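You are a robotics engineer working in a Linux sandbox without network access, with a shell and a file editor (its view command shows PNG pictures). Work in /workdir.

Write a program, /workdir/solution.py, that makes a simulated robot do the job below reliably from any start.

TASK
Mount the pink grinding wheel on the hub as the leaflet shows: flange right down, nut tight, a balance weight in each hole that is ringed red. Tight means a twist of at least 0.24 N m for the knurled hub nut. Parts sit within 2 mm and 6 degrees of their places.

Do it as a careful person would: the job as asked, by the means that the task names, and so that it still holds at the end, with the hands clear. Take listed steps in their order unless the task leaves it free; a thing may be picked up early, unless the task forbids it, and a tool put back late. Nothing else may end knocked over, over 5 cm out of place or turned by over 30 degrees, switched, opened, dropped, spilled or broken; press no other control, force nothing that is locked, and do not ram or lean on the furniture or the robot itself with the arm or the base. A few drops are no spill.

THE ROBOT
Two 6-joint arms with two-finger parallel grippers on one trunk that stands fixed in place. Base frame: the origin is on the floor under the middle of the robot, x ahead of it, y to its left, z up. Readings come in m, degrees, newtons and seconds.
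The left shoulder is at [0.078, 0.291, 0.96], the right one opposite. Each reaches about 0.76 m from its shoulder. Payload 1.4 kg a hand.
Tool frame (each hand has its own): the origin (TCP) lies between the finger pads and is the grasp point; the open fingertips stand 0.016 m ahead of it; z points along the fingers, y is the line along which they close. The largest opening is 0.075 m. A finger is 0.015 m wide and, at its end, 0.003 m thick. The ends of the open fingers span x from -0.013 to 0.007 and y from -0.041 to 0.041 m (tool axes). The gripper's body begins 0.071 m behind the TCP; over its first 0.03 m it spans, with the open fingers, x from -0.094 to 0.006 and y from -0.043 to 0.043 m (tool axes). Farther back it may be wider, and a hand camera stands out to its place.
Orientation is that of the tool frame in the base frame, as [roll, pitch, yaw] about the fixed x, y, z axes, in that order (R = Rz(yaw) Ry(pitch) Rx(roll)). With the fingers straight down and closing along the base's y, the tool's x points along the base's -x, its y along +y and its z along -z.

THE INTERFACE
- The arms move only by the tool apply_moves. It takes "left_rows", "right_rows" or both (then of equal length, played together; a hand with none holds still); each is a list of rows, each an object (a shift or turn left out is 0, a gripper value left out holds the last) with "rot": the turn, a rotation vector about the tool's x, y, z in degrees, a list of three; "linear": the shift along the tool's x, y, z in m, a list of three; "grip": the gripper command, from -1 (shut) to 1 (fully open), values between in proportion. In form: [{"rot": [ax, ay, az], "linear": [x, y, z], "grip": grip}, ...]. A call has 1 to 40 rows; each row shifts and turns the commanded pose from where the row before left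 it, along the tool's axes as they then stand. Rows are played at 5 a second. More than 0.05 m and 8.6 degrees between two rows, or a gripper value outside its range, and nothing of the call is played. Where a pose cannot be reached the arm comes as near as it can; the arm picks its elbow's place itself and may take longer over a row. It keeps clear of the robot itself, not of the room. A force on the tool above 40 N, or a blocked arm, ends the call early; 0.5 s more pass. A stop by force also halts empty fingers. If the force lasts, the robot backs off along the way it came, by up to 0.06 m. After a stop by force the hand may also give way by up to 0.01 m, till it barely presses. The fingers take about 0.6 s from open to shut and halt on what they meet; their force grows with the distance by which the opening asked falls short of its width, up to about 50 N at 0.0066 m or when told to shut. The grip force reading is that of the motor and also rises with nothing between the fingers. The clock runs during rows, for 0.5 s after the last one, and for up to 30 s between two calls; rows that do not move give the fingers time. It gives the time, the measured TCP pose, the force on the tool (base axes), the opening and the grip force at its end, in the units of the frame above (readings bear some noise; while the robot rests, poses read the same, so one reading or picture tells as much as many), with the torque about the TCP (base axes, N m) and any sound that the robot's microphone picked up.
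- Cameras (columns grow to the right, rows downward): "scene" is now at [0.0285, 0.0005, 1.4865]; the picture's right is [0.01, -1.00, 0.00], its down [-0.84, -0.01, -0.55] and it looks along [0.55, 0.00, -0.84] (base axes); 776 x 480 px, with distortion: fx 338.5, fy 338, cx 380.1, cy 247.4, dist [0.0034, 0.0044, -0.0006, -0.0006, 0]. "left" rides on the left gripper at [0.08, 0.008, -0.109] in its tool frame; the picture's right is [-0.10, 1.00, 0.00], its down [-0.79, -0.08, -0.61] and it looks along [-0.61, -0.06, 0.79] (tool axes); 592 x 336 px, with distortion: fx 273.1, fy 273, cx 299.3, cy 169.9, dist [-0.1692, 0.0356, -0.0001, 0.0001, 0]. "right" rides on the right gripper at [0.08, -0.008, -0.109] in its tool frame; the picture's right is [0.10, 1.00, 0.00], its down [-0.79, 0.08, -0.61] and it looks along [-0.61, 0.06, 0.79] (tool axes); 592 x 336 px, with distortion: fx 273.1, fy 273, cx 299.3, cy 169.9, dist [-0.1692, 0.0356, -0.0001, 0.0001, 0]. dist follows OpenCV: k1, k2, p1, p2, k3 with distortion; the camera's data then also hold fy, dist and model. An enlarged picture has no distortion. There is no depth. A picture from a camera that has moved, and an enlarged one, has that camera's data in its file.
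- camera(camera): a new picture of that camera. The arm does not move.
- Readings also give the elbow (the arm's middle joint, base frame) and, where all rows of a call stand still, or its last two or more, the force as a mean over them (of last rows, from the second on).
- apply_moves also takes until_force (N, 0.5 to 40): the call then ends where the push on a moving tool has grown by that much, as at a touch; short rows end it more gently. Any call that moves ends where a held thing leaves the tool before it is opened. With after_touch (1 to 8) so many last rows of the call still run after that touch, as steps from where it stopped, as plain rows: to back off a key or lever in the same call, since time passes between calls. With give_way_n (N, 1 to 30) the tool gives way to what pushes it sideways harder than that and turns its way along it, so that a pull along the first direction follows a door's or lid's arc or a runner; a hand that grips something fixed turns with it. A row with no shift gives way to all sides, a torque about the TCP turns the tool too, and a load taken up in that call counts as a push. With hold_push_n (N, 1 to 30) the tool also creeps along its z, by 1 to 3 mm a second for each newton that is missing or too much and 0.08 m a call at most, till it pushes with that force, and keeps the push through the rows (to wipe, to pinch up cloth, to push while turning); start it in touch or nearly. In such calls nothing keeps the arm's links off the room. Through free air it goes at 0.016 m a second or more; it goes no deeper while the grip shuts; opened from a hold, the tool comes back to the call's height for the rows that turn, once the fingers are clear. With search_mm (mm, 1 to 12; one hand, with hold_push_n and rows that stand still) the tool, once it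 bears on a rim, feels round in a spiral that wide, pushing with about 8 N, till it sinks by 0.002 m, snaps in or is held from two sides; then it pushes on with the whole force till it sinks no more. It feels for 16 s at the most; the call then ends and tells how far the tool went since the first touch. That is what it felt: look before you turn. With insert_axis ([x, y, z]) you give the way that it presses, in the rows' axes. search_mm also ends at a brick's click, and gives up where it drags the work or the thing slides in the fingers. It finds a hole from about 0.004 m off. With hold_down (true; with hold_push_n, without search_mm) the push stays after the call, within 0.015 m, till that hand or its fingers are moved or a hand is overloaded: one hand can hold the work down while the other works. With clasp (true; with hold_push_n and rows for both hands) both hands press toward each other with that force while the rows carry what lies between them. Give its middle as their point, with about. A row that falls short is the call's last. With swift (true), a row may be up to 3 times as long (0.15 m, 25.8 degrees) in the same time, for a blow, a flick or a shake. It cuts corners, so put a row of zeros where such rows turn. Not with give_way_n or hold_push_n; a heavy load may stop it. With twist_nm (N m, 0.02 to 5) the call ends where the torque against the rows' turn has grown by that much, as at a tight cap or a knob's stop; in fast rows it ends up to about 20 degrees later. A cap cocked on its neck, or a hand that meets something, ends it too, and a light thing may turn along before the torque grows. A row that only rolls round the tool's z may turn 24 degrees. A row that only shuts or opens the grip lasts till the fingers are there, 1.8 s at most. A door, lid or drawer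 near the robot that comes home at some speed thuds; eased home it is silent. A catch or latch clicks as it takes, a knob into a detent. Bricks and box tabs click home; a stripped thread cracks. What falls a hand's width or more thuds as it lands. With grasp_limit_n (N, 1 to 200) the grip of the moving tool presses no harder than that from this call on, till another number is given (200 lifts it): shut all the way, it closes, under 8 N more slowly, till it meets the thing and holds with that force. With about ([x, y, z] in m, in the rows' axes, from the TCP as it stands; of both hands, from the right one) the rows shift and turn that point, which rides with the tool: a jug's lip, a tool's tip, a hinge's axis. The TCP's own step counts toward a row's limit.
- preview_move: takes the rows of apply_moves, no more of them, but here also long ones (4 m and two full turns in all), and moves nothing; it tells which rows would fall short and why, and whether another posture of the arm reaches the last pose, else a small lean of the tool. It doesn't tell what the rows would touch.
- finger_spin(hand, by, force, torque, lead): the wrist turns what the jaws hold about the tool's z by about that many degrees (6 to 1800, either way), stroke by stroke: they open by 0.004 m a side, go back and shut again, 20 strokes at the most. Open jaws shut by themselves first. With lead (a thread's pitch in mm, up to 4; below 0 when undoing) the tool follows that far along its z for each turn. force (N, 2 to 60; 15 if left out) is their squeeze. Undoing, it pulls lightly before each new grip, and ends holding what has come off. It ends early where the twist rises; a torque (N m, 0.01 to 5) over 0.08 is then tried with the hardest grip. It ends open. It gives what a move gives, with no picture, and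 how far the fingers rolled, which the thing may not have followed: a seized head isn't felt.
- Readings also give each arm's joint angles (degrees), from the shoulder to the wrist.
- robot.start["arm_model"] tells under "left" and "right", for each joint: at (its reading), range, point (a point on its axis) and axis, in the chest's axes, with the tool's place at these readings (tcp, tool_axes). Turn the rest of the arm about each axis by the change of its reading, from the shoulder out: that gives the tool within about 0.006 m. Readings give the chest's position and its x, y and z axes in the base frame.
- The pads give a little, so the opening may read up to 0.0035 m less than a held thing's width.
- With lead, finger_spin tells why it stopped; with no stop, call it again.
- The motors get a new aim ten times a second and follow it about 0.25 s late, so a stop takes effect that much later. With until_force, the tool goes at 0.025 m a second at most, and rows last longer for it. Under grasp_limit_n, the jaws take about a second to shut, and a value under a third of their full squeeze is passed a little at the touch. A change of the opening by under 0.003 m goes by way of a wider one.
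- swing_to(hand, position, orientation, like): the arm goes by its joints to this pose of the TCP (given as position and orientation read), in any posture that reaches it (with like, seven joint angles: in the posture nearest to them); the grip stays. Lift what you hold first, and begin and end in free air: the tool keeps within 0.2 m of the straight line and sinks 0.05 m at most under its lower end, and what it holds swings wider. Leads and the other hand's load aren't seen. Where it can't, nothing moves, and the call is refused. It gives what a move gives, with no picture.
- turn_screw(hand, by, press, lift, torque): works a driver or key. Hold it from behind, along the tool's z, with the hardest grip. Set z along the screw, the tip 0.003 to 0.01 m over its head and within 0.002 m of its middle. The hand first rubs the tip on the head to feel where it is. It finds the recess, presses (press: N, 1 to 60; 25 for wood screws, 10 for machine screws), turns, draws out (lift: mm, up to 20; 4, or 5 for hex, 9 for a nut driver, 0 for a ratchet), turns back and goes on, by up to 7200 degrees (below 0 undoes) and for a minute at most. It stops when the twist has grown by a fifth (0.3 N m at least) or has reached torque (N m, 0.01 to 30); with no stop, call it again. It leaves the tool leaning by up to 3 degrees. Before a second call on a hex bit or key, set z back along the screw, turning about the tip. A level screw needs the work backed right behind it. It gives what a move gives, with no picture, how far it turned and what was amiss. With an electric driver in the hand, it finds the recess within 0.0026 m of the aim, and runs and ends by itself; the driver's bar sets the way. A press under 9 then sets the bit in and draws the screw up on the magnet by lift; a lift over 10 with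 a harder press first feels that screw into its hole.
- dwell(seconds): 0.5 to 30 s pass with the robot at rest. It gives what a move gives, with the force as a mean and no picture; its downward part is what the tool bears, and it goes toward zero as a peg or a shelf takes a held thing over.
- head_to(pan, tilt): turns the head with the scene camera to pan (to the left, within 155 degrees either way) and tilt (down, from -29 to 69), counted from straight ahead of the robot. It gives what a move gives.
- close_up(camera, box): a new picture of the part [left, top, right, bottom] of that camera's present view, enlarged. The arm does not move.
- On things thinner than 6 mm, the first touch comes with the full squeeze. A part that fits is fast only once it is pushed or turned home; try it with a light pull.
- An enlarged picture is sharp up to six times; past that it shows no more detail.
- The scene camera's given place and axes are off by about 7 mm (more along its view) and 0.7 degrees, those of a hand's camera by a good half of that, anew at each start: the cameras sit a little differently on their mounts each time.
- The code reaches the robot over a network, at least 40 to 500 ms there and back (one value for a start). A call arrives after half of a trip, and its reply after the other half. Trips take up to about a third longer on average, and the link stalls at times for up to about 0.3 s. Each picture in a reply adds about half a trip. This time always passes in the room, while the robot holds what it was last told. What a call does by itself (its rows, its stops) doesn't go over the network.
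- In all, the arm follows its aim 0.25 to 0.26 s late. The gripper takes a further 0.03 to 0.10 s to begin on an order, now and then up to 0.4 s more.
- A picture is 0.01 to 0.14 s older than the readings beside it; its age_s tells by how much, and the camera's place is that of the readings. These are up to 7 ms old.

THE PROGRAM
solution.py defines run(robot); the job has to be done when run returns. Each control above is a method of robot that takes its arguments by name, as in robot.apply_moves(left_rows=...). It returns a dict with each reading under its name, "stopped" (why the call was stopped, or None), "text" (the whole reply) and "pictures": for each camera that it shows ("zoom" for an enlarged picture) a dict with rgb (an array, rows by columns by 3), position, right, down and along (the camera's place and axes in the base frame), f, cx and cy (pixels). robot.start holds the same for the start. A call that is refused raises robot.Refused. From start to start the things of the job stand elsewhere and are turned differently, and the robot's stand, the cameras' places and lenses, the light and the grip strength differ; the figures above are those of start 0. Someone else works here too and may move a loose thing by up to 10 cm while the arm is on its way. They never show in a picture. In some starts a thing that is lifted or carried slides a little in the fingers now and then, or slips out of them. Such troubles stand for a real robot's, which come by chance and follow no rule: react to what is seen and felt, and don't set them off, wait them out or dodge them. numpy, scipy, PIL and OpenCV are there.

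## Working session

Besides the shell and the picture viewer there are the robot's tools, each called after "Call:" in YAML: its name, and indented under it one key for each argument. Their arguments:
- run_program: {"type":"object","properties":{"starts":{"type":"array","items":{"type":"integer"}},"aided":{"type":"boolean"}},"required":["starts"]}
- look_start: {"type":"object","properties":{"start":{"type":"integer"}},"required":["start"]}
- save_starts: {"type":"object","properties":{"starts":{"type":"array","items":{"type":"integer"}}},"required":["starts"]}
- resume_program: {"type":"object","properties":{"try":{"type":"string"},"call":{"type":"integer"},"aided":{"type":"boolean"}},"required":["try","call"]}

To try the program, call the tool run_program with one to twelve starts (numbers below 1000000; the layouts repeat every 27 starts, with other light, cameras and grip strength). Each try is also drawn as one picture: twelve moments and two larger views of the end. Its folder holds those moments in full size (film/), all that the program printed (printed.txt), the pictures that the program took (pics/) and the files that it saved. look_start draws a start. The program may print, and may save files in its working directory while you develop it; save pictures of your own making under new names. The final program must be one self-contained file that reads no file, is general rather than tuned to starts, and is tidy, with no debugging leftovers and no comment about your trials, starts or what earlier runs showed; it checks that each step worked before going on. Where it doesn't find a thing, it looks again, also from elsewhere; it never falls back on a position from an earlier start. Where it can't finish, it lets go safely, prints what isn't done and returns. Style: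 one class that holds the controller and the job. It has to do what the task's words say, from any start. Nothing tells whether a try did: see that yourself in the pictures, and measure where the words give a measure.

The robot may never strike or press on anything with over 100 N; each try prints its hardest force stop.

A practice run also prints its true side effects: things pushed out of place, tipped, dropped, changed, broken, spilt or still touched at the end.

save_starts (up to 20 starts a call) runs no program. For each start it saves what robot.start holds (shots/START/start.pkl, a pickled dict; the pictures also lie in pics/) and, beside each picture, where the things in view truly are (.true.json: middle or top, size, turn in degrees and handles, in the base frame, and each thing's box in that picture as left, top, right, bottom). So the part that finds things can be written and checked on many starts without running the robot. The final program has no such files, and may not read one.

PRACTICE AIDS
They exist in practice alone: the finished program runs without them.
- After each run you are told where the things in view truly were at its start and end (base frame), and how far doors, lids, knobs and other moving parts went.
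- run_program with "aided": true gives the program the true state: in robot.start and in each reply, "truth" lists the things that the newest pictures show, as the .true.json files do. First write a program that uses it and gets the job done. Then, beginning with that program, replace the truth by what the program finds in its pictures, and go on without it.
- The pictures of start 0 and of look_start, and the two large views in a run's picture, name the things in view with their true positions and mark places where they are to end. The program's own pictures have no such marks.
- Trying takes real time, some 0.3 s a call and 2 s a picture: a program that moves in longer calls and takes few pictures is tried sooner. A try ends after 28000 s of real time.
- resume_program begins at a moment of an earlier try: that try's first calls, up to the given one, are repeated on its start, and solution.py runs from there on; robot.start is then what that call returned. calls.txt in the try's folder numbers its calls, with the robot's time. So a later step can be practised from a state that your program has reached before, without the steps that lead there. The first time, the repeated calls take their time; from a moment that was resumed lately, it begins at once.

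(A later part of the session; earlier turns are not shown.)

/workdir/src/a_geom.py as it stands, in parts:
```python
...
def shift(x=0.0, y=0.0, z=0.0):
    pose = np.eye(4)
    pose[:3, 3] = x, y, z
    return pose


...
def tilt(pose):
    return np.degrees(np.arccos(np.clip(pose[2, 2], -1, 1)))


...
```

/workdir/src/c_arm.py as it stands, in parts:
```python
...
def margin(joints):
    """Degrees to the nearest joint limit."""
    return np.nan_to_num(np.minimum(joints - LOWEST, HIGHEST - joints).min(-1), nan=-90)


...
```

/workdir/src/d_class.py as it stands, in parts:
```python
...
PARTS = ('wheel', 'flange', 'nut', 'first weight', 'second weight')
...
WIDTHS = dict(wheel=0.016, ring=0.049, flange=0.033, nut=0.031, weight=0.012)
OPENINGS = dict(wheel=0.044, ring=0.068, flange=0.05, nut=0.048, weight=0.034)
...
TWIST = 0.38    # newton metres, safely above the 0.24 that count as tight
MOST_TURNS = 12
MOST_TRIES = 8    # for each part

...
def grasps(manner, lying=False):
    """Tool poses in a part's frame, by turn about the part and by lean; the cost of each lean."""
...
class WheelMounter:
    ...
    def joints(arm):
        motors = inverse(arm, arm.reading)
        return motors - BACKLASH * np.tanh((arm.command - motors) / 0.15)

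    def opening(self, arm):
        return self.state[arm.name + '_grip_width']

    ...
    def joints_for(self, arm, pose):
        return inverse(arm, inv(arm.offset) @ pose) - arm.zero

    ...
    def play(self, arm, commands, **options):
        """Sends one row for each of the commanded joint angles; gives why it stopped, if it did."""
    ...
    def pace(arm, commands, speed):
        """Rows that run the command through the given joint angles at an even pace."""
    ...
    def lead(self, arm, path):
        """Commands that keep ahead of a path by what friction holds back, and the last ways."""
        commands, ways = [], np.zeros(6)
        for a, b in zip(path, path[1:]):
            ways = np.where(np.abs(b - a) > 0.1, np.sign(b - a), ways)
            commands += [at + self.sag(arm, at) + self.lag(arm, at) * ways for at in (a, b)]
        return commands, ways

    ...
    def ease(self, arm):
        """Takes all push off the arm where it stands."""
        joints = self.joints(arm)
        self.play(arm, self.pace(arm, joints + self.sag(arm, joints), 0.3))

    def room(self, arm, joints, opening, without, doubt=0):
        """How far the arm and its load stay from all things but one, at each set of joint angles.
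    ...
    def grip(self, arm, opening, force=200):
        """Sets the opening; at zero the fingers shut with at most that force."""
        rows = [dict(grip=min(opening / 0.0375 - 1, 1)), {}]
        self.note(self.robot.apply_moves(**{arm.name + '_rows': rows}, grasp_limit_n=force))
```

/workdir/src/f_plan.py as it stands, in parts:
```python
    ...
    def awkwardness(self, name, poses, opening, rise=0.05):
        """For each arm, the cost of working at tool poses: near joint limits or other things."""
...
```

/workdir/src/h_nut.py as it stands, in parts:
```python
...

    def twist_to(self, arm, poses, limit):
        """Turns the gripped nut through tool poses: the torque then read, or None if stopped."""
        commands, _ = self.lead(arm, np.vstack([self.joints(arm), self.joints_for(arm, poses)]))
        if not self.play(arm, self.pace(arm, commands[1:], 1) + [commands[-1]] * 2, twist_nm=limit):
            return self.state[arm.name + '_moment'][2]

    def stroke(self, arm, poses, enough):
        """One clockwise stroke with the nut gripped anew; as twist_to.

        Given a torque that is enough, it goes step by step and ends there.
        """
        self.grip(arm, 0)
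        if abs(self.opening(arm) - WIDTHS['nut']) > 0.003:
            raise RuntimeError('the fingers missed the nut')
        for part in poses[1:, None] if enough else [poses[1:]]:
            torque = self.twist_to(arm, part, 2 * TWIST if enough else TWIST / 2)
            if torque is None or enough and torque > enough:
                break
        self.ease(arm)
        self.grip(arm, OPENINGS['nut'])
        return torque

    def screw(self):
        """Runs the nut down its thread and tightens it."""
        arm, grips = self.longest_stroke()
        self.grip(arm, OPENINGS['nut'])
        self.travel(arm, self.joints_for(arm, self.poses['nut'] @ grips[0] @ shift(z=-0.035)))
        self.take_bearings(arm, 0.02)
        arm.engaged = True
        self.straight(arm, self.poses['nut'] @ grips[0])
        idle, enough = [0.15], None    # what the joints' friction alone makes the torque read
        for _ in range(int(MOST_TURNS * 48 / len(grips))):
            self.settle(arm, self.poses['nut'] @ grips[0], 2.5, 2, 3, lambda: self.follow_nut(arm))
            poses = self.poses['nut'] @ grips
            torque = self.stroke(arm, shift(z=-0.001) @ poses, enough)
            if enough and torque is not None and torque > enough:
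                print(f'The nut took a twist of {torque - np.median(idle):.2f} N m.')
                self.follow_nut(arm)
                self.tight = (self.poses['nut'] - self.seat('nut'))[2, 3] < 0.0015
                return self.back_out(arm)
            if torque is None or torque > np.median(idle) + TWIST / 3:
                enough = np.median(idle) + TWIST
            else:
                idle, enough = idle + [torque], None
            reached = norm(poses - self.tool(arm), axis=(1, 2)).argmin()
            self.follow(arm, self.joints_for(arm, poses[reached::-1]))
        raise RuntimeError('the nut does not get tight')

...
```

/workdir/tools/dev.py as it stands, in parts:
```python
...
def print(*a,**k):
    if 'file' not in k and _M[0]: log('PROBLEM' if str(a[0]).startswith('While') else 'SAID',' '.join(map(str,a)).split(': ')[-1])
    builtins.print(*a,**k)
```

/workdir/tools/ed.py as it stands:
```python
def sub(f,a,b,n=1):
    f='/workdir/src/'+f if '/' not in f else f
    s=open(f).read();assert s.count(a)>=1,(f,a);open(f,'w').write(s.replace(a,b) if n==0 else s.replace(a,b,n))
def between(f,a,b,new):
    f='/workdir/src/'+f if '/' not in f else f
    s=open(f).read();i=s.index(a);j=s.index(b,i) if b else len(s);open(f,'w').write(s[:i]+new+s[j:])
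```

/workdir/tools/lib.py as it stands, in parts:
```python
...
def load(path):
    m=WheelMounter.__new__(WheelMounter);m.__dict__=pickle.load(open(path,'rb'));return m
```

```bash
cd /workdir; grep -E "TWIST|TEXT|SAID|PROBLEM" runs/065_start91/log.txt | tail -18 | cut -c1-150; grep -E "TWIST|TEXT|SAID|PROBLEM" runs/054_start68/log.txt | tail -6 | cut -c1-150; python3 - <<'EOF'
import json,numpy as np
np.set_printoptions(precision=1,suppress=True,linewidth=200)
P=[json.loads(l) for l in open('/workdir/runs/065_start91/plays.jsonl')]
for p in [p for p in P if p['who']=='twist_to'][-8:]:
    c=np.array(p['cmds'][-1]);a=np.array(p['after']);b=np.array(p['before'])
    print('  ',p['n'],'st' if p['stopped'] else '  ',len(p['cmds']),b,'moved',a-b,'lead',c-a,'F',p['F'],'M',p['M'])
EOF
```

```text
[390 t621.0]   TWIST 18 0.14 Mz 0.14 nut h 1.6
[397 t638.8]   TWIST 18 0.1 Mz 0.1 nut h 0.9
[404 t656.1]   TWIST 18 0.12 Mz 0.12 nut h 0.3
[414 t670.1] TEXT apply_moves ['stopped in row 3 (right hand): the torque grew by the amount asked; the commanded pose is now the measured one']
[415 t672.2]   TWIST 18 None Mz -0.11 nut h -0.1
[425 t681.9] TEXT apply_moves ['stopped in row 4 (right hand): the torque grew by the amount asked; the commanded pose is now the measured one']
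[426 t684.5]   TWIST 1 None Mz 0.15 nut h -0.2
[433 t691.1] TEXT apply_moves ['stopped in row 4 (right hand): the torque grew by the amount asked; the commanded pose is now the measured one']
[434 t693.6]   TWIST 1 None Mz 0.08 nut h -0.1
[447 t705.9] TEXT apply_moves ['stopped in row 5 (right hand): the torque grew by the amount asked; the commanded pose is now the measured one']
[448 t708.6]   TWIST 1 None Mz 0.2 nut h -0.1
[455 t715.1] TEXT apply_moves ['stopped in row 5 (right hand): the torque grew by the amount asked; the commanded pose is now the measured one']
[456 t718.0]   TWIST 1 None Mz 0.2 nut h -0.2
[463 t724.5] TEXT apply_moves ['stopped in row 4 (right hand): the torque grew by the amount asked; the commanded pose is now the measured one']
[464 t727.2]   TWIST 1 None Mz 0.13 nut h -0.1
[471 t733.2] TEXT apply_moves ['stopped in row 4 (right hand): the torque grew by the amount asked; the commanded pose is now the measured one']
[472 t735.8]   TWIST 1 None Mz 0.14 nut h -0.1
[494 t758.2]   TWIST 1 0.75 Mz 0.75 nut h -0.1
[476 t683.6]   TWIST 17 0.11 Mz 0.11 nut h 1.0
[486 t696.1] TEXT apply_moves ['stopped in row 21 (left hand): the torque grew by the amount asked; the commanded pose is now the measured one']
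[487 t703.8]   TWIST 17 None Mz 0.06 nut h 0.5
[521 t737.7] TEXT apply_moves ['stopped in row 4 (left hand): the torque grew by the amount asked; the commanded pose is now the measured one']
[522 t740.0]   TWIST 1 None Mz 0.0 nut h -0.0
[529 t749.0]   TWIST 1 0.8 Mz 0.8 nut h -0.0
   415 st 22 [ 26.7  55.4  49.8  66.5 -22.1 -73.6] moved [ 0.4 -3.8  7.3 -7.5  1.3  7.7] lead [  7.8   5.6  -8.5   9.1  46.9 132.8] F [-1.1, -0.2, 0.3] M [0.0, -0.04, -0.11]
   426 st 5 [ 27.1  54.9  50.1  66.2 -21.4 -73.2] moved [ 0.  -2.8  5.4 -5.3  0.5  4.3] lead [ 0.5 -1.9  0.7 -1.7  1.3  4.9] F [-2.7, -2.8, 0.6] M [-0.03, 0.19, 0.15]
   434 st 5 [ 27.4  55.4  49.4  66.6 -21.6 -73.1] moved [-0.3 -2.8  5.6 -5.3  0.1  3.8] lead [-0.1 -2.4  1.3 -2.   1.7  5.2] F [-4.9, -1.3, 0.0] M [-0.01, 0.11, 0.08]
   448 st 5 [ 27.3  56.8  46.5  69.1 -21.4 -73.7] moved [ 0.  -4.   7.8 -7.2  0.2  4.8] lead [-0.3 -2.5  1.7 -2.4  1.5  4.7] F [-4.5, -3.5, -0.5] M [0.01, 0.2, 0.2]
   456 st 5 [ 27.2  55.6  49.6  66.5 -21.5 -73.3] moved [ 0.3 -2.7  5.2 -5.2  0.5  4.6] lead [-0.1 -2.6  1.4 -1.9  1.4  4.6] F [-4.7, -2.5, -0.3] M [0.0, 0.16, 0.2]
   464 st 5 [ 27.2  55.7  49.2  66.7 -21.4 -73.4] moved [ 0.1 -3.2  6.3 -6.   0.1  4.1] lead [-0.  -2.2  0.7 -1.4  1.7  5.1] F [3.4, 0.2, 0.1] M [-0.05, 0.21, 0.13]
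   472 st 5 [ 27.2  55.8  49.   66.9 -21.8 -73.8] moved [ 0.1 -3.   5.8 -5.7  0.6  4.9] lead [ 0.4 -2.6  1.5 -2.   1.6  4.9] F [-4.0, -1.0, 0.1] M [-0.01, 0.13, 0.14]
   494    5 [ 27.3  54.8  51.   65.4 -20.6 -73.4] moved [ 0.  -2.5  4.7 -4.8  0.3  5.2] lead [ 0.1 -2.   0.4 -1.3  0.6  4.3] F [10.7, 3.5, -0.1] M [-0.02, 0.24, 0.75]
```

```bash
cd /workdir; awk -F'[][ ]' '$2>=125 && $2<=262' runs/066_start112/log.txt | grep -vE "fit " | cut -c1-190 | head -90
```

```text
[128 t158.9]   SIGHT from seat [ 1.4 -0.8 58.3] axis [ 0.2 -0.4] yaw 5.3
[129 t161.9]     follow r 1 [43. 54. 42. 50. 13. 25.] err [-0.07 -0.18 -0.15 -0.34  0.07  0.23] bias [-0.2  0.   0.2  0.8  0.  -0.2] lag [0.7 1.7 1.  1.6 1.2 1.2]
[131 t161.9]   SIGHT from seat [ 1.8  1.5 46.5] axis [ 0.2 -0.2] yaw 0.4
[132 t164.4]     tap [ 0.    0.32  0.    0.45 -0.27  0.  ] got [-0.02 -0.07  0.41 -0.83 -0.04  0.06]
[134 t164.4]   SIGHT from seat [ 3.8  3.6 46. ] axis [-0.1 -0.6] yaw 0.3
[135 t167.1]     tap [ 0.    0.17  0.    1.1  -0.22  0.  ] got [ 0.06  0.3   1.42  0.21 -0.1   0.02]
[137 t167.1]   SIGHT from seat [-2.6 -0.4 34.2] axis [2.4 0.9] yaw 0.5
[138 t169.5]     tap [ 0.   -0.96  0.   -0.1   0.22  0.  ] got [-0.03 -0.76 -0.78 -0.04  0.44  0.02]
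[140 t169.5]   SIGHT from seat [ 1.8  0.7 47.2] axis [0.6 0.1] yaw 0.2
[141 t172.0]     tap [ 0.    0.4   0.    0.3  -0.41  0.  ] got [-0.03  0.13 -0.93  0.52 -0.21 -0.16]
[143 t172.0]   SIGHT from seat [ 2.2  2.  49.6] axis [ 0.6 -0.1] yaw 0.4
[144 t174.5]     tap [ 0.    0.62  0.    0.48 -0.22  0.  ] got [-0.03  2.18 -1.96  1.54 -0.21  0.07]
[146 t174.5]   SIGHT from seat [-1.7  0.  36.8] axis [3.8 1.4] yaw 0.6
[147 t176.8]     follow r 1 [43. 53. 43. 49. 14. 25.] err [-0.51 -0.22 -0.06 -0.75 -0.17  0.08] bias [-0.2  0.1  0.3  1.1  0.1 -0.2] lag [0.8 1.6 1.  1.5 1.3 1.2]
[149 t176.8]   SIGHT from seat [ 5.9  1.7 48.3] axis [1.2 0.7] yaw -0.0
[150 t179.2]     follow r 1 [43. 52. 46. 47. 14. 25.] err [-0.29  0.19  0.31 -0.71 -0.07 -0.02] bias [-0.2  0.   0.2  1.3  0.1 -0.2] lag [0.8 1.7 1.  1.5 1.3 1.2]
[152 t179.2]   SIGHT from seat [ 3.   0.  41.1] axis [1.6 1. ] yaw 0.2
[153 t181.7]     tap [ 0.39 -0.72  0.81  0.    0.27  0.  ] got [ 0.26 -2.    1.16 -0.68  0.25  0.02]
[155 t181.7]   SIGHT from seat [ 4.1  2.8 55.6] axis [-0.1  0.1] yaw 0.4
[156 t184.0]     follow r 1 [44. 52. 47. 47. 14. 25.] err [ 0.12  0.51 -0.19  0.53 -0.    0.03] bias [-0.2 -0.1  0.2  1.1  0.1 -0.2] lag [0.8 1.6 1.  1.4 1.3 1.2]
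[158 t184.0]   SIGHT from seat [-2.3 -2.8 37.7] axis [2.  1.8] yaw 0.5
[159 t186.5]     tap [ 0.   -0.56  0.   -0.54 -0.36  0.  ] got [-0.17 -0.08 -0.63 -0.26 -0.54  0.02]
[161 t186.5]   SIGHT from seat [-0.4  1.3 41.9] axis [1.3 0.7] yaw 0.5
[162 t189.0]     tap [ 0.   -0.17  0.    0.2   0.12  0.  ] got [-0.08 -0.37 -0.41  0.59  0.07 -0.12]
[164 t189.0]   SIGHT from seat [-1.   0.6 47.1] axis [1.2 0.7] yaw 0.6
[165 t191.5]     tap [ 0.    0.44  0.   -0.18  0.1   0.  ] got [ 0.07  0.53  1.56 -1.02  0.03  0.04]
[167 t191.5]   SIGHT from seat [-2.7 -1.3 33.4] axis [2.3 1.4] yaw 0.7
[168 t193.9]     tap [ 0.   -1.05  0.   -0.2   0.    0.  ] got [-0.06 -1.85  0.92 -0.48 -0.03 -0.04]
[170 t193.9]   SIGHT from seat [-1.1  0.1 48.4] axis [0.9 0.4] yaw 2.7
[171 t196.2]     follow r 1 [43. 50. 48. 47. 14. 27.] err [-0.06 -0.45 -0.46  0.31  0.14 -0.18] bias [-0.2 -0.1  0.2  1.1  0.  -0.2] lag [0.8 1.6 1.  1.4 1.3 1.2]
[173 t196.2]   SIGHT from seat [-0.2 -0.1 48.3] axis [0.7 0. ] yaw 0.6
[174 t198.9]     tap [ 0.    0.59  0.   -0.18 -0.2   0.  ] got [ 0.02  0.38 -0.26 -0.09 -0.37  0.07]
[176 t198.9]   SIGHT from seat [-0.1  1.9 45.4] axis [ 1.2 -0.2] yaw 0.7
[177 t201.4]     tap [0.   0.23 0.   0.22 0.21 0.  ] got [ 0.03  0.28 -0.03  0.13  0.29 -0.07]
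[179 t201.4]   SIGHT from seat [-0.3  0.2 43. ] axis [1.3 0.2] yaw 0.7
[179 t201.4]   settle 53 calls, left [-0.4  0.2 -0.2  0.2 -1.3 -0.7]
[180 t205.1]     dip 0.012 got [-0.04  1.14  0.85 -0.9  -0.22  0.14] lead [ 0.01  2.22 -0.83  0.62 -0.08 -0.05]
[182 t205.1]   SIGHT from seat [-0.8 -0.4 31.7] axis [2.1 0.9] yaw 0.6
[185 t206.8]   SIGHT from seat [-0.9 -0.7 28.9] axis [2.8 1.1] yaw 0.7
[186 t209.3]     follow r 1 [43. 53. 50. 44. 14. 27.] err [-0.38  0.41 -0.26  0.57 -0.76 -0.22] bias [-0.2 -0.2  0.3  0.9  0.2 -0.2] lag [0.8 1.7 1.  1.4 1.3 1.2]
[188 t209.3]   SIGHT from seat [ 0.8 -0.3 23.8] axis [2.5 1.2] yaw 0.4
[189 t211.7]     follow r 1 [44. 51. 53. 42. 15. 27.] err [ 0.01  0.06  0.58 -0.26 -0.13  0.18] bias [-0.2 -0.2  0.1  1.   0.2 -0.2] lag [0.8 1.7 1.  1.4 1.3 1.2]
[191 t211.7]   SIGHT from seat [ 0.8 -2.3 21.3] axis [1.9 1.2] yaw 0.4
[192 t214.2]     tap [ 0.26 -0.38  0.   -0.2   0.    0.  ] got [ 0.27 -0.32 -0.42  0.04 -0.19 -0.15]
[194 t214.2]   SIGHT from seat [ 1.1  2.5 27.6] axis [1.  0.6] yaw 0.9
[195 t216.7]     tap [0.   0.26 0.   0.25 0.26 0.  ] got [ 0.14  0.71 -1.25  0.77  0.2   0.11]
[197 t216.7]   SIGHT from seat [ 0.9  1.9 25.9] axis [1.1 0.9] yaw 0.8
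[198 t218.6]     tap [0.   0.   0.   0.21 0.16 0.  ] got [-0.06 -0.01  0.03  0.07  0.19  0.03]
[200 t218.6]   SIGHT from seat [ 1.1  1.5 26.1] axis [1.4 1.1] yaw 0.7
[201 t220.6]     tap [0.   0.   0.   0.19 0.05 0.  ] got [ 0.12 -0.16  0.32 -0.08 -0.08 -0.03]
[203 t220.6]   SIGHT from seat [ 1.1  1.5 26.1] axis [1.5 1.1] yaw 0.9
[204 t222.6]     tap [0.   0.   0.   0.19 0.04 0.  ] got [-0.21 -0.19  0.16 -0.1  -0.02  0.  ]
[206 t222.6]   SIGHT from seat [ 0.9  1.6 27.2] axis [0.9 1. ] yaw 0.7
[207 t225.1]     tap [0.   0.22 0.   0.12 0.09 0.  ] got [-0.05  0.69 -1.72  1.13 -0.03 -0.1 ]
[209 t225.1]   SIGHT from seat [ 0.8  1.7 28.2] axis [1.1 1.1] yaw 0.7
[210 t227.6]     tap [0.   0.33 0.   0.08 0.14 0.  ] got [ 0.07  0.58 -1.23  1.   -0.01  0.11]
[212 t227.6]   SIGHT from seat [ 0.8  1.9 28.6] axis [1.3 1.3] yaw 0.7
[213 t230.1]     tap [0.   0.37 0.   0.17 0.39 0.88] got [-0.1   1.12 -2.18  1.87  0.87  0.81]
[215 t230.1]   SIGHT from seat [ 1.1 -1.1 28. ] axis [2. 2.] yaw -0.4
[216 t232.6]     follow r 1 [44. 52. 50. 45. 16. 28.] err [ 0.16 -0.66  0.81  0.08 -0.09  0.01] bias [-0.2 -0.  -0.1  1.   0.2 -0.2] lag [0.8 1.6 0.9 1.4 1.3 1.2]
[218 t232.6]   SIGHT from seat [ 1.1 -0.8 29.7] axis [1.3 1.5] yaw -0.2
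[219 t235.1]     tap [ 0.    0.51  0.   -0.3  -0.44  0.  ] got [-0.06  0.44 -1.27  0.37 -0.59 -0.04]
[221 t235.1]   SIGHT from seat [ 0.9  2.  29.6] axis [1.2 0.9] yaw 0.0
[222 t237.6]     tap [0.   0.48 0.   0.08 0.18 0.  ] got [-0.12  0.06 -1.43  1.29  0.05 -0.02]
[224 t237.6]   SIGHT from seat [ 1.1  2.  36. ] axis [1. 1.] yaw -0.1
[225 t240.1]     tap [ 0.    1.19  0.   -0.15  0.13  0.  ] got [ 0.11 -0.06 -0.24 -0.28  0.05  0.06]
[227 t240.1]   SIGHT from seat [ 2.8  3.8 37.9] axis [1.4 0.9] yaw -0.0
[228 t242.5]     follow r 1 [44. 51. 49. 44. 15. 28.] err [ 0.08 -0.87 -0.42 -0.18 -0.06 -0.06] bias [-0.2 -0.  -0.   1.   0.2 -0.2] lag [0.8 1.6 0.9 1.4 1.3 1.2]
[230 t242.5]   SIGHT from seat [ 2.5  4.  37.3] axis [3.7 1.5] yaw 0.5
[231 t244.9]     follow r 1 [44. 51. 50. 42. 16. 28.] err [-0.09 -0.44 -1.99  0.29 -0.41  0.05] bias [-0.2 -0.   0.2  1.   0.3 -0.2] lag [0.8 1.6 1.  1.4 1.3 1.2]
[233 t244.9]   SIGHT from seat [ 6.1  4.3 37.5] axis [4.9 1.9] yaw 0.3
[234 t247.6]     follow r 1 [44. 49. 55. 39. 18. 28.] err [-0.1  -1.28  0.35 -1.12  0.22  0.04] bias [-0.1  0.2  0.1  1.2  0.3 -0.2] lag [0.8 1.6 1.  1.4 1.3 1.2]
[236 t247.6]   SIGHT from seat [ 7.3  3.6 37.9] axis [3.1 2.2] yaw 0.0
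[237 t250.3]     follow r 1 [45. 47. 58. 36. 18. 28.] err [-0.23 -1.08  0.01 -1.39  0.11  0.06] bias [-0.1  0.5  0.2  1.5  0.3 -0.2] lag [0.8 1.5 1.  1.3 1.3 1.2]
[239 t250.3]   SIGHT from seat [ 8.5  4.8 38. ] axis [2.1 1.3] yaw 0.1
[240 t252.8]     follow r 1 [45. 47. 60. 34. 18. 28.] err [-0.06 -0.6  -1.34 -0.74  0.15  0.08] bias [-0.1  0.5  0.4  1.7  0.3 -0.2] lag [0.8 1.5 1.  1.3 1.3 1.2]
[242 t252.8]   SIGHT from seat [ 8.9  5.1 37.7] axis [4.  1.5] yaw 0.2
[243 t255.5]     follow r 1 [45. 45. 63. 32. 20. 28.] err [-0.15 -0.87 -0.3  -1.34  0.64 -0.1 ] bias [-0.1  0.8  0.5  1.9  0.1 -0.2] lag [0.8 1.5 1.  1.3 1.3 1.2]
[243 t255.5] PLACE ['right']
[244 t257.9]     follow r 1 [45. 40. 62. 36. 20. 28.] err [ 0.13  0.82 -0.05 -0.07  0.3  -0.06] bias [-0.1  0.5  0.5  1.9 -0.  -0.2] lag [0.8 1.5 1.  1.3 1.3 1.2]
[245 t257.9] TEXT apply_moves ['stopped in row 7 (right hand): the arm was blocked; the commanded pose is now the measured one']
[245 t260.4]   STOPPED at [45.2 40.1 69.1 30.1 19.7 28.3] F [-0.7, -0.8, -2.5] rows 7 [[36.2, 68.9, 26.5], [36.2, 68.9, 26.5], [37.9, 67.9, 27.8]]
[246 t261.1]   RESYNC at [45.1 40.1 69.  30.3 19.7 28.2] cmd [45.1 39.  68.4 28.8 20.3 28.3] F [-0.9, 0.1, -2.8]
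[246 t261.1]     follow r 1 [45. 40. 69. 30. 20. 28.] err [-0.28  1.01  0.43  1.12 -0.46 -0.07] bias [-0.   0.3  0.4  1.7  0.1 -0.2] lag [0.7 1.5 1.  1.4 1.2 1.2]
[250 t261.1]   SIGHT from seat [-4.7 -5.7 48.4] axis [2.4 1.7] yaw 0.0
[251 t264.1]     follow r 1 [45. 41. 69. 29. 20. 28.] err [-0.03 -0.38  0.03  0.59  0.19  0.05] bias [-0.   0.5  0.4  1.5  0.1 -0.2] lag [0.7 1.6 1.  1.4 1.2 1.2]
[253 t264.1]   SIGHT from seat [-0.9 -2.4 44.9] axis [1.9 1.2] yaw -0.2
[254 t266.7]     tap [ 0.36  0.31  0.   -0.62  0.42  0.  ] got [ 0.37 -0.04  0.08 -0.74  0.85 -0.02]
[256 t266.7]   SIGHT from seat [ 1.6 -0.6 46.3] axis [0.8 1.2] yaw -0.2
[257 t269.2]     tap [ 0.    0.26  0.    0.1  -0.71  0.  ] got [ 0.04  0.16 -0.23  0.18 -0.52  0.08]
```

```bash
cd /workdir; cat runs/0[56]*/log.txt | grep -B3 "TWIST [0-9]* None" | grep TEXT | sed 's/.*hand): //' | sort | uniq -c; cat runs/0[56]*/log.txt | grep PROBLEM | sed 's/.*PROBLEM //' | sort | uniq -c | sort -rn; python3 - <<'EOF'
import pickle,glob,collections
c=collections.Counter()
for f in glob.glob('/workdir/runs/06[56]*/cp*.pkl'):
    try: c[pickle.load(open(f,'rb'))['state'].get('stopped')]+=1
    except Exception as e: c[str(e)]+=1
print(c)
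EOF
grep -i torque runs/065_start91/calls.txt | head -3; sed -n 414,416p runs/065_start91/calls.txt | cut -c1-300
```

```text
    102 the torque grew by the amount asked; the commanded pose is now the measured one']
     13 the flange is not where it was
     10 something is under the wheel
      8 the left hand does not get into place
      7 there is no safe way to grip the wheel
      7 the second weight is nowhere to be seen
      6 the wheel slipped out of the fingers
      5 the wheel is not where it was
      5 the right arm was stopped in row 11 (right hand): the force on the tool passed its limit at 40 N (the readings are from after the stop); the commanded pose is now the measured one
      4 the nut is not where it was
      3 the right arm was stopped in row 11 (right hand): the arm was blocked; the commanded pose is now the measured one
      3 the nut slipped out of the fingers
      2 the second weight does not go on
      2 the right arm was stopped in row 9 (right hand): the force on the tool passed its limit at 40 N (the readings are from after the stop); the commanded pose is now the measured one
      2 the right arm was stopped in row 13 (right hand): the arm was blocked; the commanded pose is now the measured one
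      2 the right arm was stopped in row 12 (right hand): the force on the tool passed its limit at 40 N (the readings are from after the stop); the commanded pose is now the measured one
      2 the right arm was out of reach
      2 the left arm was stopped in row 24 (left hand): the arm was blocked (hand on something outside); the commanded pose is now the measured one
      2 the left arm was stopped in row 23 (left hand): the arm was blocked (hand on something outside); the commanded pose is now the measured one
      2 the flange slipped out of the fingers
      2 the first weight is not where it was
      1 the wheel slipped out of the fingers.
      1 the wheel does not show in the fingers
      1 the second weight is not where it was
      1 the right hand does not get into place
      1 the right arm was stopped in row 7 (right hand): the force on the tool passed its limit at 40 N (the readings are from after the stop); the commanded pose is now the measured one
      1 the right arm was stopped in row 20 (right hand): the arm was blocked; the commanded pose is now the measured one
      1 the right arm was stopped in row 17 (right hand): the arm was blocked; the commanded pose is now the measured one
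      1 the right arm was stopped in row 14 (right hand): the force on the tool passed its limit at 40 N (the readings are from after the stop); the commanded pose is now the measured one
      1 the right arm was stopped in row 13 (right hand): the force on the tool passed its limit at 40 N (the readings are from after the stop); the commanded pose is now the measured one
      1 the right arm was stopped in row 10 (right hand): the force on the tool passed its limit at 40 N (the readings are from after the stop); the commanded pose is now the measured one
      1 the right arm was stopped in row 10 (right hand): the arm was blocked; the commanded pose is now the measured one
      1 the nut is not where it was.
      1 the left arm was stopped in row 9 (left hand): the arm was blocked (forearm on something outside); the commanded pose is now the measured one
      1 the left arm was stopped in row 13 (left hand): the arm was blocked (forearm on something outside); the commanded pose is now the measured one
      1 the left arm was stopped in row 11 (left hand): the force on the tool passed its limit at 43 N (the readings are from after the stop); the commanded pose is now the measured one
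      1 the left arm was stopped in row 10 (left hand): the arm was blocked (forearm on something outside); the commanded pose is now the measured one
      1 the left arm was out of reach
      1 the flange slipped out of the fingers.
      1 the flange is nowhere to be seen
      1 the flange is not where it was.
      1 the first weight is not where it was.
      1 55 0.004 200 the left arm was stopped in row 9 (left hand): the force on the tool passed its limit at 40 N (the readings are from after the stop); the commanded pose is now the measured one
      1 5 0.003 200 the wheel is not where it was
Counter({None: 175})
414 671.4 s apply_moves
415 672.2 s swing_to
416 673.3 s apply_moves
```

```bash
cd /workdir; cat > /tmp/edit.py <<'EOF'
exec(open('tools/ed.py').read())
sub('d_class.py',"""MOST_TURNS = 12
""","""IDLE_TWIST = 0.15    # about what the joints' friction alone makes the torque read
MOST_TURNS = 12
""")
between('h_nut.py',"    def twist_to(","    def screw(",'''    def twist_to(self, arm, poses, limit):
        """Turns the gripped nut through tool poses or till the torque grows by limit; gives it."""
        commands, _ = self.lead(arm, np.vstack([self.joints(arm), self.joints_for(arm, poses)]))
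        rows = self.pace(arm, commands[1:], 1) + commands[-1:] * 2
        stopped = self.play(arm, rows, twist_nm=limit)
        if stopped and 'torque' not in stopped:
            raise RuntimeError(f'the {arm.name} arm was {stopped}')
        return IDLE_TWIST + limit if stopped else self.state[arm.name + '_moment'][2]

    def stroke(self, arm, poses, enough):
        """One clockwise stroke with the nut gripped anew; gives the torque at its end.

        Given a torque that is enough, it goes step by step and ends there.
        """
        self.grip(arm, 0)
        if abs(self.opening(arm) - WIDTHS['nut']) > 0.003:
            raise RuntimeError('the fingers missed the nut')
        for part in poses[1:, None] if enough else [poses[1:]]:
            torque = self.twist_to(arm, part, 2 * TWIST if enough else TWIST / 2)
            if enough and torque > enough:
                break
        self.ease(arm)
        self.grip(arm, OPENINGS['nut'])
        return torque

''')
sub('h_nut.py',"""        idle, enough = [0.15], None    # what the joints' friction alone makes the torque read
""","""        idle, enough = [IDLE_TWIST], None
""")
sub('h_nut.py',"if enough and torque is not None and torque > enough:","if enough and torque > enough:")
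sub('h_nut.py',"if torque is None or torque > np.median(idle) + TWIST / 3:","if torque > np.median(idle) + TWIST / 3:")
EOF
python3 /tmp/edit.py; cat src/h_nut.py | sed -n 15,65p; grep -H "PLAN" runs/0[456]*/log.txt | awk '{c=($4=="first"||$4=="second")?$6:$5; if (c>20) print}' | cut -c6-220
```

```text
            raise RuntimeError('neither hand has room to turn the nut')
        return max(strokes, key=lambda stroke: stroke[0])[1:]

    def twist_to(self, arm, poses, limit):
        """Turns the gripped nut through tool poses or till the torque grows by limit; gives it."""
        commands, _ = self.lead(arm, np.vstack([self.joints(arm), self.joints_for(arm, poses)]))
        rows = self.pace(arm, commands[1:], 1) + commands[-1:] * 2
        stopped = self.play(arm, rows, twist_nm=limit)
        if stopped and 'torque' not in stopped:
            raise RuntimeError(f'the {arm.name} arm was {stopped}')
        return IDLE_TWIST + limit if stopped else self.state[arm.name + '_moment'][2]

    def stroke(self, arm, poses, enough):
        """One clockwise stroke with the nut gripped anew; gives the torque at its end.

        Given a torque that is enough, it goes step by step and ends there.
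        """
        self.grip(arm, 0)
        if abs(self.opening(arm) - WIDTHS['nut']) > 0.003:
            raise RuntimeError('the fingers missed the nut')
        for part in poses[1:, None] if enough else [poses[1:]]:
            torque = self.twist_to(arm, part, 2 * TWIST if enough else TWIST / 2)
            if enough and torque > enough:
                break
        self.ease(arm)
        self.grip(arm, OPENINGS['nut'])
        return torque

    def screw(self):
        """Runs the nut down its thread and tightens it."""
        arm, grips = self.longest_stroke()
        self.grip(arm, OPENINGS['nut'])
        self.travel(arm, self.joints_for(arm, self.poses['nut'] @ grips[0] @ shift(z=-0.035)))
        self.take_bearings(arm, 0.02)
        arm.engaged = True
        self.straight(arm, self.poses['nut'] @ grips[0])
        idle, enough = [IDLE_TWIST], None
        for _ in range(int(MOST_TURNS * 48 / len(grips))):
            self.settle(arm, self.poses['nut'] @ grips[0], 2.5, 2, 3, lambda: self.follow_nut(arm))
            poses = self.poses['nut'] @ grips
            torque = self.stroke(arm, shift(z=-0.001) @ poses, enough)
            if enough and torque > enough:
                print(f'The nut took a twist of {torque - np.median(idle):.2f} N m.')
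                self.follow_nut(arm)
                self.tight = (self.poses['nut'] - self.seat('nut'))[2, 3] < 0.0015
                return self.back_out(arm)
            if torque > np.median(idle) + TWIST / 3:
                enough = np.median(idle) + TWIST
            else:
                idle, enough = idle + [torque], None
            reached = norm(poses - self.tool(arm), axis=(1, 2)).argmin()
042_start29/log.txt:[90 t136.0] PLAN flange 40.7 right lean 55 [27. 83. 32. 11. -3. -3.] [ 49.  47. 108. -28.  17.  11.] [446.1   80.94 737.36]
042_start39/log.txt:[31 t43.6] PLAN wheel 28.5 left lean 90 [-21.  nan  nan  nan -19.  86.] [-52.  64. 112. -75. -69.  84.] [492.65  60.47 833.57]
042_start53/log.txt:[1137 t1404.3] PLAN second weight 31.6 right lean 80 [ 29.  48.  93.  49.   4. -20.] [ 23.  82.  31.  14. -72. -37.] [590.54  88.82 814.48]
042_start53/log.txt:[1333 t1640.0] PLAN second weight 31.2 right lean 80 [ 29.  48.  93.  49.   4. -19.] [ 23.  82.  31.  13. -72. -37.] [590.52  88.8  814.48]
042_start53/log.txt:[1724 t2071.7] PLAN second weight 29.9 right lean 80 [ 28.  48.  94.  48.   4. -18.] [ 23.  82.  30.  14. -72. -37.] [590.57  88.85 814.48]
042_start53/log.txt:[1986 t2380.8] PLAN second weight 30.8 right lean 80 [ 28.  48.  93.  48.   4. -18.] [ 23.  82.  31.  14. -72. -37.] [590.55  88.83 814.48]
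042_start53/log.txt:[2341 t2780.2] PLAN second weight 31.6 right lean 80 [ 28.  48.  94.  48.   4. -17.] [ 23.  82.  30.  14. -72. -37.] [590.57  88.85 814.48]
042_start53/log.txt:[2546 t3022.4] PLAN second weight 32.4 right lean 80 [ 28.  47.  94.  48.   4. -17.] [ 23.  82.  30.  14. -72. -37.] [590.57  88.85 814.48]
042_start53/log.txt:[2604 t3089.3] PLAN second weight 32.1 right lean 80 [ 28.  47.  94.  48.   4. -17.] [ 23.  83.  30.  14. -72. -37.] [590.57  88.86 814.48]
042_start53/log.txt:[2829 t3321.1] PLAN second weight 584.9 left lean 80 [-9. 60. 72. 56. 23.  0.] [-40.  57.  80.  -6. -74. -41.] [590.67  88.96 814.47]
047_start53/log.txt:[1413 t1697.4] PLAN second weight 378.0 left lean 80 [-11.  58.  73.  56.  16.  -5.] [  2.  50.  90.  28.  15. -69.] [524.93 229.96 739.92]
047_start53/log.txt:[1433 t1715.3] PLAN second weight 362.5 left lean 80 [-9. 60. 72. 57. 23.  1.] [  3.  47. 100.  15.  18. -69.] [524.93 229.96 739.92]
047_start53/log.txt:[1453 t1733.1] PLAN second weight 346.6 left lean 80 [-9. 60. 72. 56. 23.  1.] [  3.  47. 100.  15.  18. -69.] [524.93 229.96 739.92]
047_start53/log.txt:[1473 t1751.0] PLAN second weight 408.1 left lean 80 [-4. 64. 70. 59. 36. 10.] [-40.  57.  81.  -7. -74. -41.] [590.54  88.82 814.48]
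047_start53/log.txt:[1483 t1764.9] PLAN second weight 42.2 right lean 100 [ 31.  59.  66.  50.  -7. -61.] [  42.   57.   70.   55.   -8. -106.] [445.81   1.16 739.92]
047_start53/log.txt:[1504 t1786.5] PLAN second weight 375.9 left lean 80 [-9. 60. 72. 57. 23.  2.] [  3.  47. 100.  15.  18. -69.] [524.93 229.96 739.92]
047_start53/log.txt:[1525 t1804.5] PLAN second weight 402.0 left lean 80 [-9. 59. 73. 57. 23.  2.] [  3.  47. 100.  15.  18. -69.] [524.93 229.96 739.92]
049_start53/log.txt:[1143 t1406.6] PLAN second weight 29.5 right lean 70 [ 30.  57.  78.  64.   7. -18.] [ 45.  52.  89.  48.  19. -65.] [ 404.78 -114.98  739.92]
050_start55/log.txt:[69 t126.1] PLAN wheel 723.2 right lean 90 [ 74. 104.  42. -68.  57.  78.] [ 30.  72.  86. -66. -37.  86.] [554.57 145.72 804.89]
050_start55/log.txt:[85 t153.8] PLAN wheel 722.5 left lean 90 [-42.  88.  92. 102. -73.  73.] [-41.  66. 103. -70. -63.  80.] [554.53 145.76 804.89]
050_start55/log.txt:[112 t200.5] PLAN wheel 724.8 left lean 90 [ 36.  99.  60. 141.  86. 119.] [-42.  66. 104. -69. -65.  79.] [554.53 145.75 804.66]
050_start55/log.txt:[130 t226.2] PLAN wheel 718.1 right lean 90 [ 73.  97.  59. -73.  34. -98.] [ 57.  74.  83. -64.  35. -90.] [554.52 145.76 804.6 ]
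050_start56/log.txt:[112 t149.6] PLAN flange 93.1 right lean 55 [29. 86. 28. 12.  4.  1.] [29. 70. 54. 27. 50. 53.] [ 628.7  -116.49  730.21]
054_start69/log.txt:[56 t82.6] PLAN wheel 732.4 left lean 90 [-27.  89.  75. -76. -77.  93.] [-54.  61. 119. -79. -78.  79.] [450.13 158.28 825.01]
054_start69/log.txt:[65 t87.4] PLAN wheel 725.6 left lean 90 [ 23.  80. 109. -99.  58. -87.] [-54.  54. 115. -20. -87.  31.] [450.13 158.27 824.42]
054_start69/log.txt:[74 t92.3] PLAN wheel 731.1 left lean 90 [-27.  89.  75. -76. -76.  93.] [-54.  61. 119. -79. -78.  79.] [450.13 158.28 825.01]
054_start69/log.txt:[83 t97.1] PLAN wheel 729.8 left lean 90 [-27.  89.  75. -76. -77.  93.] [-54.  61. 119. -79. -78.  79.] [450.13 158.28 825.01]
054_start69/log.txt:[92 t101.8] PLAN wheel 730.2 left lean 90 [-27.  89.  75. -76. -76.  93.] [-54.  61. 119. -79. -78.  79.] [450.13 158.28 825.01]
054_start69/log.txt:[101 t106.3] PLAN wheel 725.5 left lean 90 [ 23.  80. 109. -99.  58. -87.] [-54.  54. 115. -20. -87.  31.] [450.13 158.27 824.42]
054_start69/log.txt:[110 t110.9] PLAN wheel 730.9 left lean 90 [-27.  89.  75. -76. -76.  93.] [-54.  61. 119. -79. -78.  79.] [450.13 158.28 825.01]
054_start82/log.txt:[554 t957.1] PLAN second weight 31.7 right lean 75 [31. 65. 61. 67. -9. 29.] [ 54.  50.  89.  40.  14. -92.] [385.06  -5.4  749.29]
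060_start82/log.txt:[730 t1225.1] PLAN second weight 180.3 left lean 50 [-26.  66.  42.  62. -39. -98.] [-35.  69.  49.  61. -48.  91.] [564.38 141.41 824.06]
060_start82/log.txt:[792 t1311.1] PLAN second weight 191.0 left lean 50 [-26.  66.  42.  62. -39. -98.] [-35.  70.  49.  61. -48.  91.] [564.4  141.43 824.06]
060_start82/log.txt:[864 t1409.6] PLAN second weight 206.2 left lean 50 [-26.  66.  41.  62. -39. -98.] [-35.  71.  46.  63. -48.  89.] [564.68 141.71 824.06]
060_start82/log.txt:[926 t1498.0] PLAN second weight 223.3 left lean 50 [-26.  66.  41.  62. -39. -98.] [-35.  72.  44.  65. -48.  89.] [564.88 141.92 824.06]
060_start82/log.txt:[996 t1598.2] PLAN second weight 222.9 left lean 50 [-26.  66.  41.  62. -39. -98.] [-35.  63.  62.  48. -48.  98.] [565.38 142.44 824.06]
060_start82/log.txt:[1060 t1687.9] PLAN second weight 212.9 left lean 50 [-26.  66.  41.  62. -40. -98.] [-35.  64.  61.  49. -48.  97.] [565.61 142.7  824.06]
062_start83/log.txt:[106 t159.3] PLAN flange 65.8 right lean 55 [28. 82. 36.  8.  4.  1.] [29. 71. 54. 26. 49. 51.] [ 621.14 -130.39  745.28]
062_start89/log.txt:[166 t203.7] PLAN flange 207.1 left lean 45 [ -13.   76.   51.   33.   42. -118.] [-52.  90.  23.  38. -38. 127.] [ 553.58 -115.1   742.78]
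062_start89/log.txt:[246 t297.4] PLAN flange 215.6 left lean 45 [ -13.   75.   52.   33.   42. -118.] [-52.  89.  23.  38. -38. 127.] [ 553.04 -115.11  742.78]
062_start89/log.txt:[326 t395.4] PLAN flange 200.7 left lean 45 [ -13.   76.   50.   34.   42. -117.] [-52.  90.  23.  38. -38. 127.] [ 553.34 -115.1   742.78]
062_start89/log.txt:[418 t516.6] PLAN flange 207.4 left lean 45 [ -13.   76.   51.   33.   42. -118.] [-52.  90.  23.  38. -38. 127.] [ 553.46 -115.12  742.78]
062_start89/log.txt:[504 t629.4] PLAN flange 201.7 left lean 45 [ -13.   76.   50.   34.   42. -117.] [-52.  90.  23.  38. -38. 127.] [ 553.44 -115.1   742.78]
062_start89/log.txt:[596 t754.5] PLAN flange 201.3 left lean 45 [ -13.   76.   50.   34.   42. -117.] [-52.  90.  23.  38. -38. 127.] [ 553.41 -115.09  742.78]
062_start89/log.txt:[680 t864.3] PLAN flange 216.9 left lean 45 [ -13.   75.   52.   33.   42. -118.] [-52.  89.  23.  38. -38. 127.] [ 553.03 -115.16  742.78]
062_start89/log.txt:[744 t947.2] PLAN flange 30.3 right lean 50 [ 20.  80.  34.  27. -32. -29.] [ -2.  67.  57.  43. -47. -66.] [ 585.72 -204.01  742.78]
063_start89/log.txt:[166 t203.6] PLAN flange 28.2 left lean 35 [ -15.   76.   44.   44.   33. -117.] [-37.  53.  92.  55. -28.  44.] [362.51 210.81 742.78]
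065_start96/log.txt:[395 t678.3] PLAN second weight 20.5 left lean 50 [-45.  63.  66.  10.  -2.  -0.] [  6.  51.  85.  59.  48. -67.] [458.06 177.29 829.89]
066_start110/log.txt:[103 t124.1] PLAN flange 231.3 right lean 55 [29. 86. 28. 13.  5.  1.] [ 53.  44. 113. -29.  19.  12.] [409.37  86.86 738.1 ]
```

```bash
cd /workdir; cat tools/mc.py; ls data/mc | head; cat tools/lib.py
```

```text
# mc.py PART N : plan costs after random moves of that part
exec(open('/workdir/tools/lib.py').read())
def cases(tag,N):
    name={'first':'first weight'}.get(tag,tag);r={'flange':.038,'nut':.016,'first':.006}[tag]
    for f in sorted(glob.glob(f'/workdir/data/mc/{tag}_*.pkl')):
        L=int(f[-6:-4]);rng=np.random.default_rng(L);k=0
        for _ in range(100):
            m=load(f)
            a,d=rng.uniform(0,2*np.pi),rng.uniform(.05,.1)
            P=shift(d*np.cos(a),d*np.sin(a))@m.poses[name]@turn('z',rng.uniform(-20,20))
            posts=np.array(m.clutter+[p for o in m.poses if o not in(name,*m.mounted) for p in posts_of(m.shapes[o],m.poses[o])])
            if (norm(posts[:,:2]-P[:2,3],axis=1)-posts[:,2]).min()<r+.003 or P[0,3]<m.poses['hub'][0,3]-.2: continue
            m.poses[name]=P;yield L,k,m,name;k+=1
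            if k==N: break
if __name__=='__main__':
    C=[]
    for L,k,m,name in cases(sys.argv[1],int(sys.argv[2])):
        if 'weight' in name: m.pair_weights()
        c,_,a,G,E=m.plan(name,kind(name))[:5];C.append(c);P=m.poses[name]
        if c>float(sys.argv[3]): print(L,k,'c%.0f'%c,a.name[0],'l%d'%(180-tilt(G)),'at',(P[:2,3]*1000).astype(int),'from hub',((P-m.poses['hub'])[:2,3]*1000).astype(int),m.joints_for(a,P@G).astype(int),'stop' if E[2,3]<m.bench+.03 else '',flush=True)
    C=np.array(C);print(len(C),[(t,int((C>t).sum())) for t in(10,20,30,50,100,300)])
first_00.pkl
first_01.pkl
first_02.pkl
first_03.pkl
first_04.pkl
first_05.pkl
first_06.pkl
first_07.pkl
first_08.pkl
first_09.pkl
import glob,pickle,sys
exec(''.join(open(f).read() for f in sorted(glob.glob('/workdir/src/*.py'))))
np.set_printoptions(precision=2,suppress=True,linewidth=170)
def mkview(p,frame=np.eye(4)):
    v=dict(p);T=np.eye(4);T[:3]=np.c_[p['right'],p['down'],p['along'],p['position']];v['pose']=frame@T;return v
def overlay(view,items,sc=2):
    im=cv2.resize(view['rgb'][...,::-1],None,fx=sc,fy=sc,interpolation=cv2.INTER_CUBIC)
    for body,pose,others,col in items:
        for u,v in outline(view,body,pose,others)[1]:
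            if abs(u)<1e4 and abs(v)<1e4: cv2.circle(im,(int((u+.5)*sc),int((v+.5)*sc)),1,col,-1)
    return im
def load(path):
    m=WheelMounter.__new__(WheelMounter);m.__dict__=pickle.load(open(path,'rb'));return m
```

```bash
cd /workdir; cat > /tmp/b.py <<'EOF'
exec(open('/workdir/tools/lib.py').read())
Z=[]
for d in sorted(glob.glob('runs/06[56]_start*')):
    f=sorted(glob.glob(d+'/cp*_flange.pkl'))[0];m=load(f)
    Z.append([(m.poses[n][2,3]-m.bench)*1000 if n in m.poses else np.nan for n in PARTS[1:]]+[tilt(m.poses['flange']),tilt(m.poses['hub'])])
print(np.array(Z).T.round(1))
m=load(sorted(glob.glob('runs/066_start110/cp*_flange.pkl'))[0])
P=m.poses['flange'];print(P[:3,3],m.bench,tilt(P),P[:2,2])
o,lc=grasps('flange');a=m.arms[1]
c=m.awkwardness('flange',P@o,0.05)[1]
for j in range(17,24):
    i=c[:,j].argmin();T=P@o[i,j];st=np.array([T,T@shift(z=-.035),shift(z=.05)@T]);J=m.joints_for(a,st)
    print(-50+5*j,'%.0f'%c[i,j],J[0].round(),margin(J),m.room(a,np.nan_to_num(J),.05,'flange',.15)*1000)
EOF
python3 /tmp/b.py
```

```text
[[ 2.5 -0.6  3.1  3.1 -2.8  2.8  2.5 -2.3 -3.2  2.3  0.3  5.5  1.4 -0.5 -0.1  0.8  2.2 -2.8  0.4  1.3 -0.8  4.   0.8  1.3]
 [-1.4 -1.5 -1.8  2.5 -3.3  4.3  3.2  2.6  3.5 -3.1  2.3  3.   1.2  0.4  2.4  2.3 -1.7 -1.5  3.3 -3.4  1.4  2.1  0.7 -0.7]
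 [-0.7 -1.1 -0.9 -0.4 -1.4  0.3 -1.6 -0.6 -1.1 -1.  -1.8  0.1 -1.3 -2.  -1.  -1.6 -1.6 -0.8 -1.  -0.6 -1.4  0.3 -0.4 -0.7]
 [-0.6 -2.  -0.6 -1.3 -0.6  0.7 -1.  -0.8 -0.7 -0.5 -1.4  0.4 15.  -2.2 -0.4 -0.2 -1.4 -0.8 -1.2 -1.  -1.9 -1.1  0.5 -1.5]
 [ 0.1  0.5  0.7  0.8  0.6  0.5  0.7  0.3  1.2  0.3  0.6  0.7  0.8  0.8  1.   0.2  0.9  0.7  0.3  0.5  1.1  0.5  0.4  0.2]
 [ 0.2  0.6  0.4  0.7  0.8  0.4  0.5  0.2  0.5  0.4  0.6  0.7  0.7  0.8  0.5  0.3  1.1  0.7  0.2  0.9  1.1  0.5  0.3  0.4]]
[0.69 0.04 0.74] 0.738097322355797 1.1274273482556243 [-0.02 -0.01]
35 1446257064291 [ 30.  nan  nan  nan  11. 165.] [-90. -90. -90.] [50. 50. 50.]
40 1446257064291 [ 30.  nan  nan  nan  12. 166.] [-90. -90. -90.] [50. 50. 50.]
45 1446257064291 [ 30.  nan  nan  nan  13. 167.] [-90. -90. -90.] [50. 50. 50.]
50 1446257064291 [ 31.  nan  nan  nan  14. 168.] [-90. -90. -90.] [50. 50. 50.]
55 206 [29. 86. 28. 13.  5.  1.] [-2.45 25.09 -3.01] [-4.21 -6.32 15.62]
60 81571 [ 24.  84.  33.   5. -19. -13.] [ 3.4  27.06  4.79] [-18.62  -1.66  21.87]
65 121537970 [ 22.  86.  35.  -0. -28. -16.] [ 4.79 27.02  7.83] [-33.23 -18.97  16.77]
```

```bash
cd /workdir; ls data/cps | head -3; cat > /tmp/b.py <<'EOF'
exec(open('/workdir/tools/lib.py').read())
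import collections,os
G=collections.defaultdict(list)
for f in sorted(glob.glob('runs/06[56]_start*/cp*.pkl')): G[f.split('/')[1]].append(f)
for f in sorted(glob.glob('data/cps/**/*.pkl',recursive=True)): G[f[9:].split('cp')[0]].append(f)
print(len(G))
for g,fs in G.items():
    prev=None
    for f in fs:
        m=load(f)
        if prev is not None:
            for n in ('wheel','flange','nut'):
                if n in m.poses and n in prev.poses and n not in m.mounted and m.poses[n][2,3]<m.bench+(0.02 if n!='wheel' else .08):
                    d=(m.poses[n]-prev.poses[n])[:2,3];p=m.poses[n][:3,3]
                    if .02<norm(d)<.115 and norm((p-m.poses['hub'][:3,3])[:2])>.02: print(g,n,'d',(d*1000).round(),'to',(p[:2]*1000).round(),'from hub',((p-m.poses['hub'][:3,3])[:2]*1000).round(),'reach %.0f (was %.0f)'%tuple(1000*min(norm((q-a.base)[:2]) for a in m.arms) for q in(p,prev.poses[n][:3,3])),pf.split('_')[-1])
        prev,pf=m,f
EOF
python3 /tmp/b.py
```

```text
050_start54_cp0013_wheel.pkl
050_start54_cp0090_flange.pkl
050_start54_cp0125_flange.pkl
60
065_start90 flange d [-24.  95.] to [352.  99.] from hub [-163.   50.] reach 355 (was 434) flange.pkl
065_start94 nut d [-22.  69.] to [293. 131.] from hub [-174.  -15.] reach 288 (was 349) nut.pkl
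065_start95 flange d [-12.  50.] to [613. -47.] from hub [114. -34.] reach 609 (was 601) flange.pkl
065_start98 flange d [ -1. -68.] to [617.  -0.] from hub [ 108. -147.] reach 632 (was 604) flange.pkl
066_start107 flange d [ -2. -93.] to [ 616. -111.] from hub [  54. -218.] reach 587 (was 625) flange.pkl
066_start107 nut d [ 89. -15.] to [519.  27.] from hub [-43. -80.] reach 535 (was 452) nut.pkl
066_start110 flange d [41.  2.] to [456.  94.] from hub [-103.  -18.] reach 446 (was 412) flange.pkl
066_start111 wheel d [-58.  15.] to [385. 378.] from hub [-70. 237.] reach 334 (was 388) wheel.pkl
050_start60_ flange d [  0. -93.] to [ 595. -154.] from hub [  96. -197.] reach 555 (was 586) flange.pkl
050_start61_ flange d [ 79. -33.] to [ 640. -122.] from hub [ 154. -167.] reach 607 (was 544) flange.pkl
050_start62_ flange d [60. 19.] to [696. -48.] from hub [174. -38.] reach 684 (was 621) flange.pkl
050_start65_ nut d [ 82. -25.] to [470.   4.] from hub [  17. -150.] reach 506 (was 426) nut.pkl
054_start68_ flange d [26. 75.] to [663.  -2.] from hub [151.  -7.] reach 673 (was 619) flange.pkl
054_start74_ flange d [-24. -68.] to [ 518. -149.] from hub [  11. -213.] reach 482 (was 529) flange.pkl
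054_start76_ flange d [-23. -95.] to [536. -95.] from hub [  35. -239.] reach 518 (was 582) flange.pkl
062_start77_ nut d [ 5. 86.] to [306. 294.] from hub [-149.  128.] reach 246 (was 258) nut.pkl
062_start78_ nut d [-73.  47.] to [358.  21.] from hub [-190.  -77.] reach 408 (was 461) nut.pkl
062_start80_ flange d [ 55. -47.] to [665. -58.] from hub [ 113. -171.] reach 651 (was 620) flange.pkl
062_start86_ flange d [ 74. -18.] to [ 622. -141.] from hub [ 108. -182.] reach 584 (was 519) flange.pkl
```

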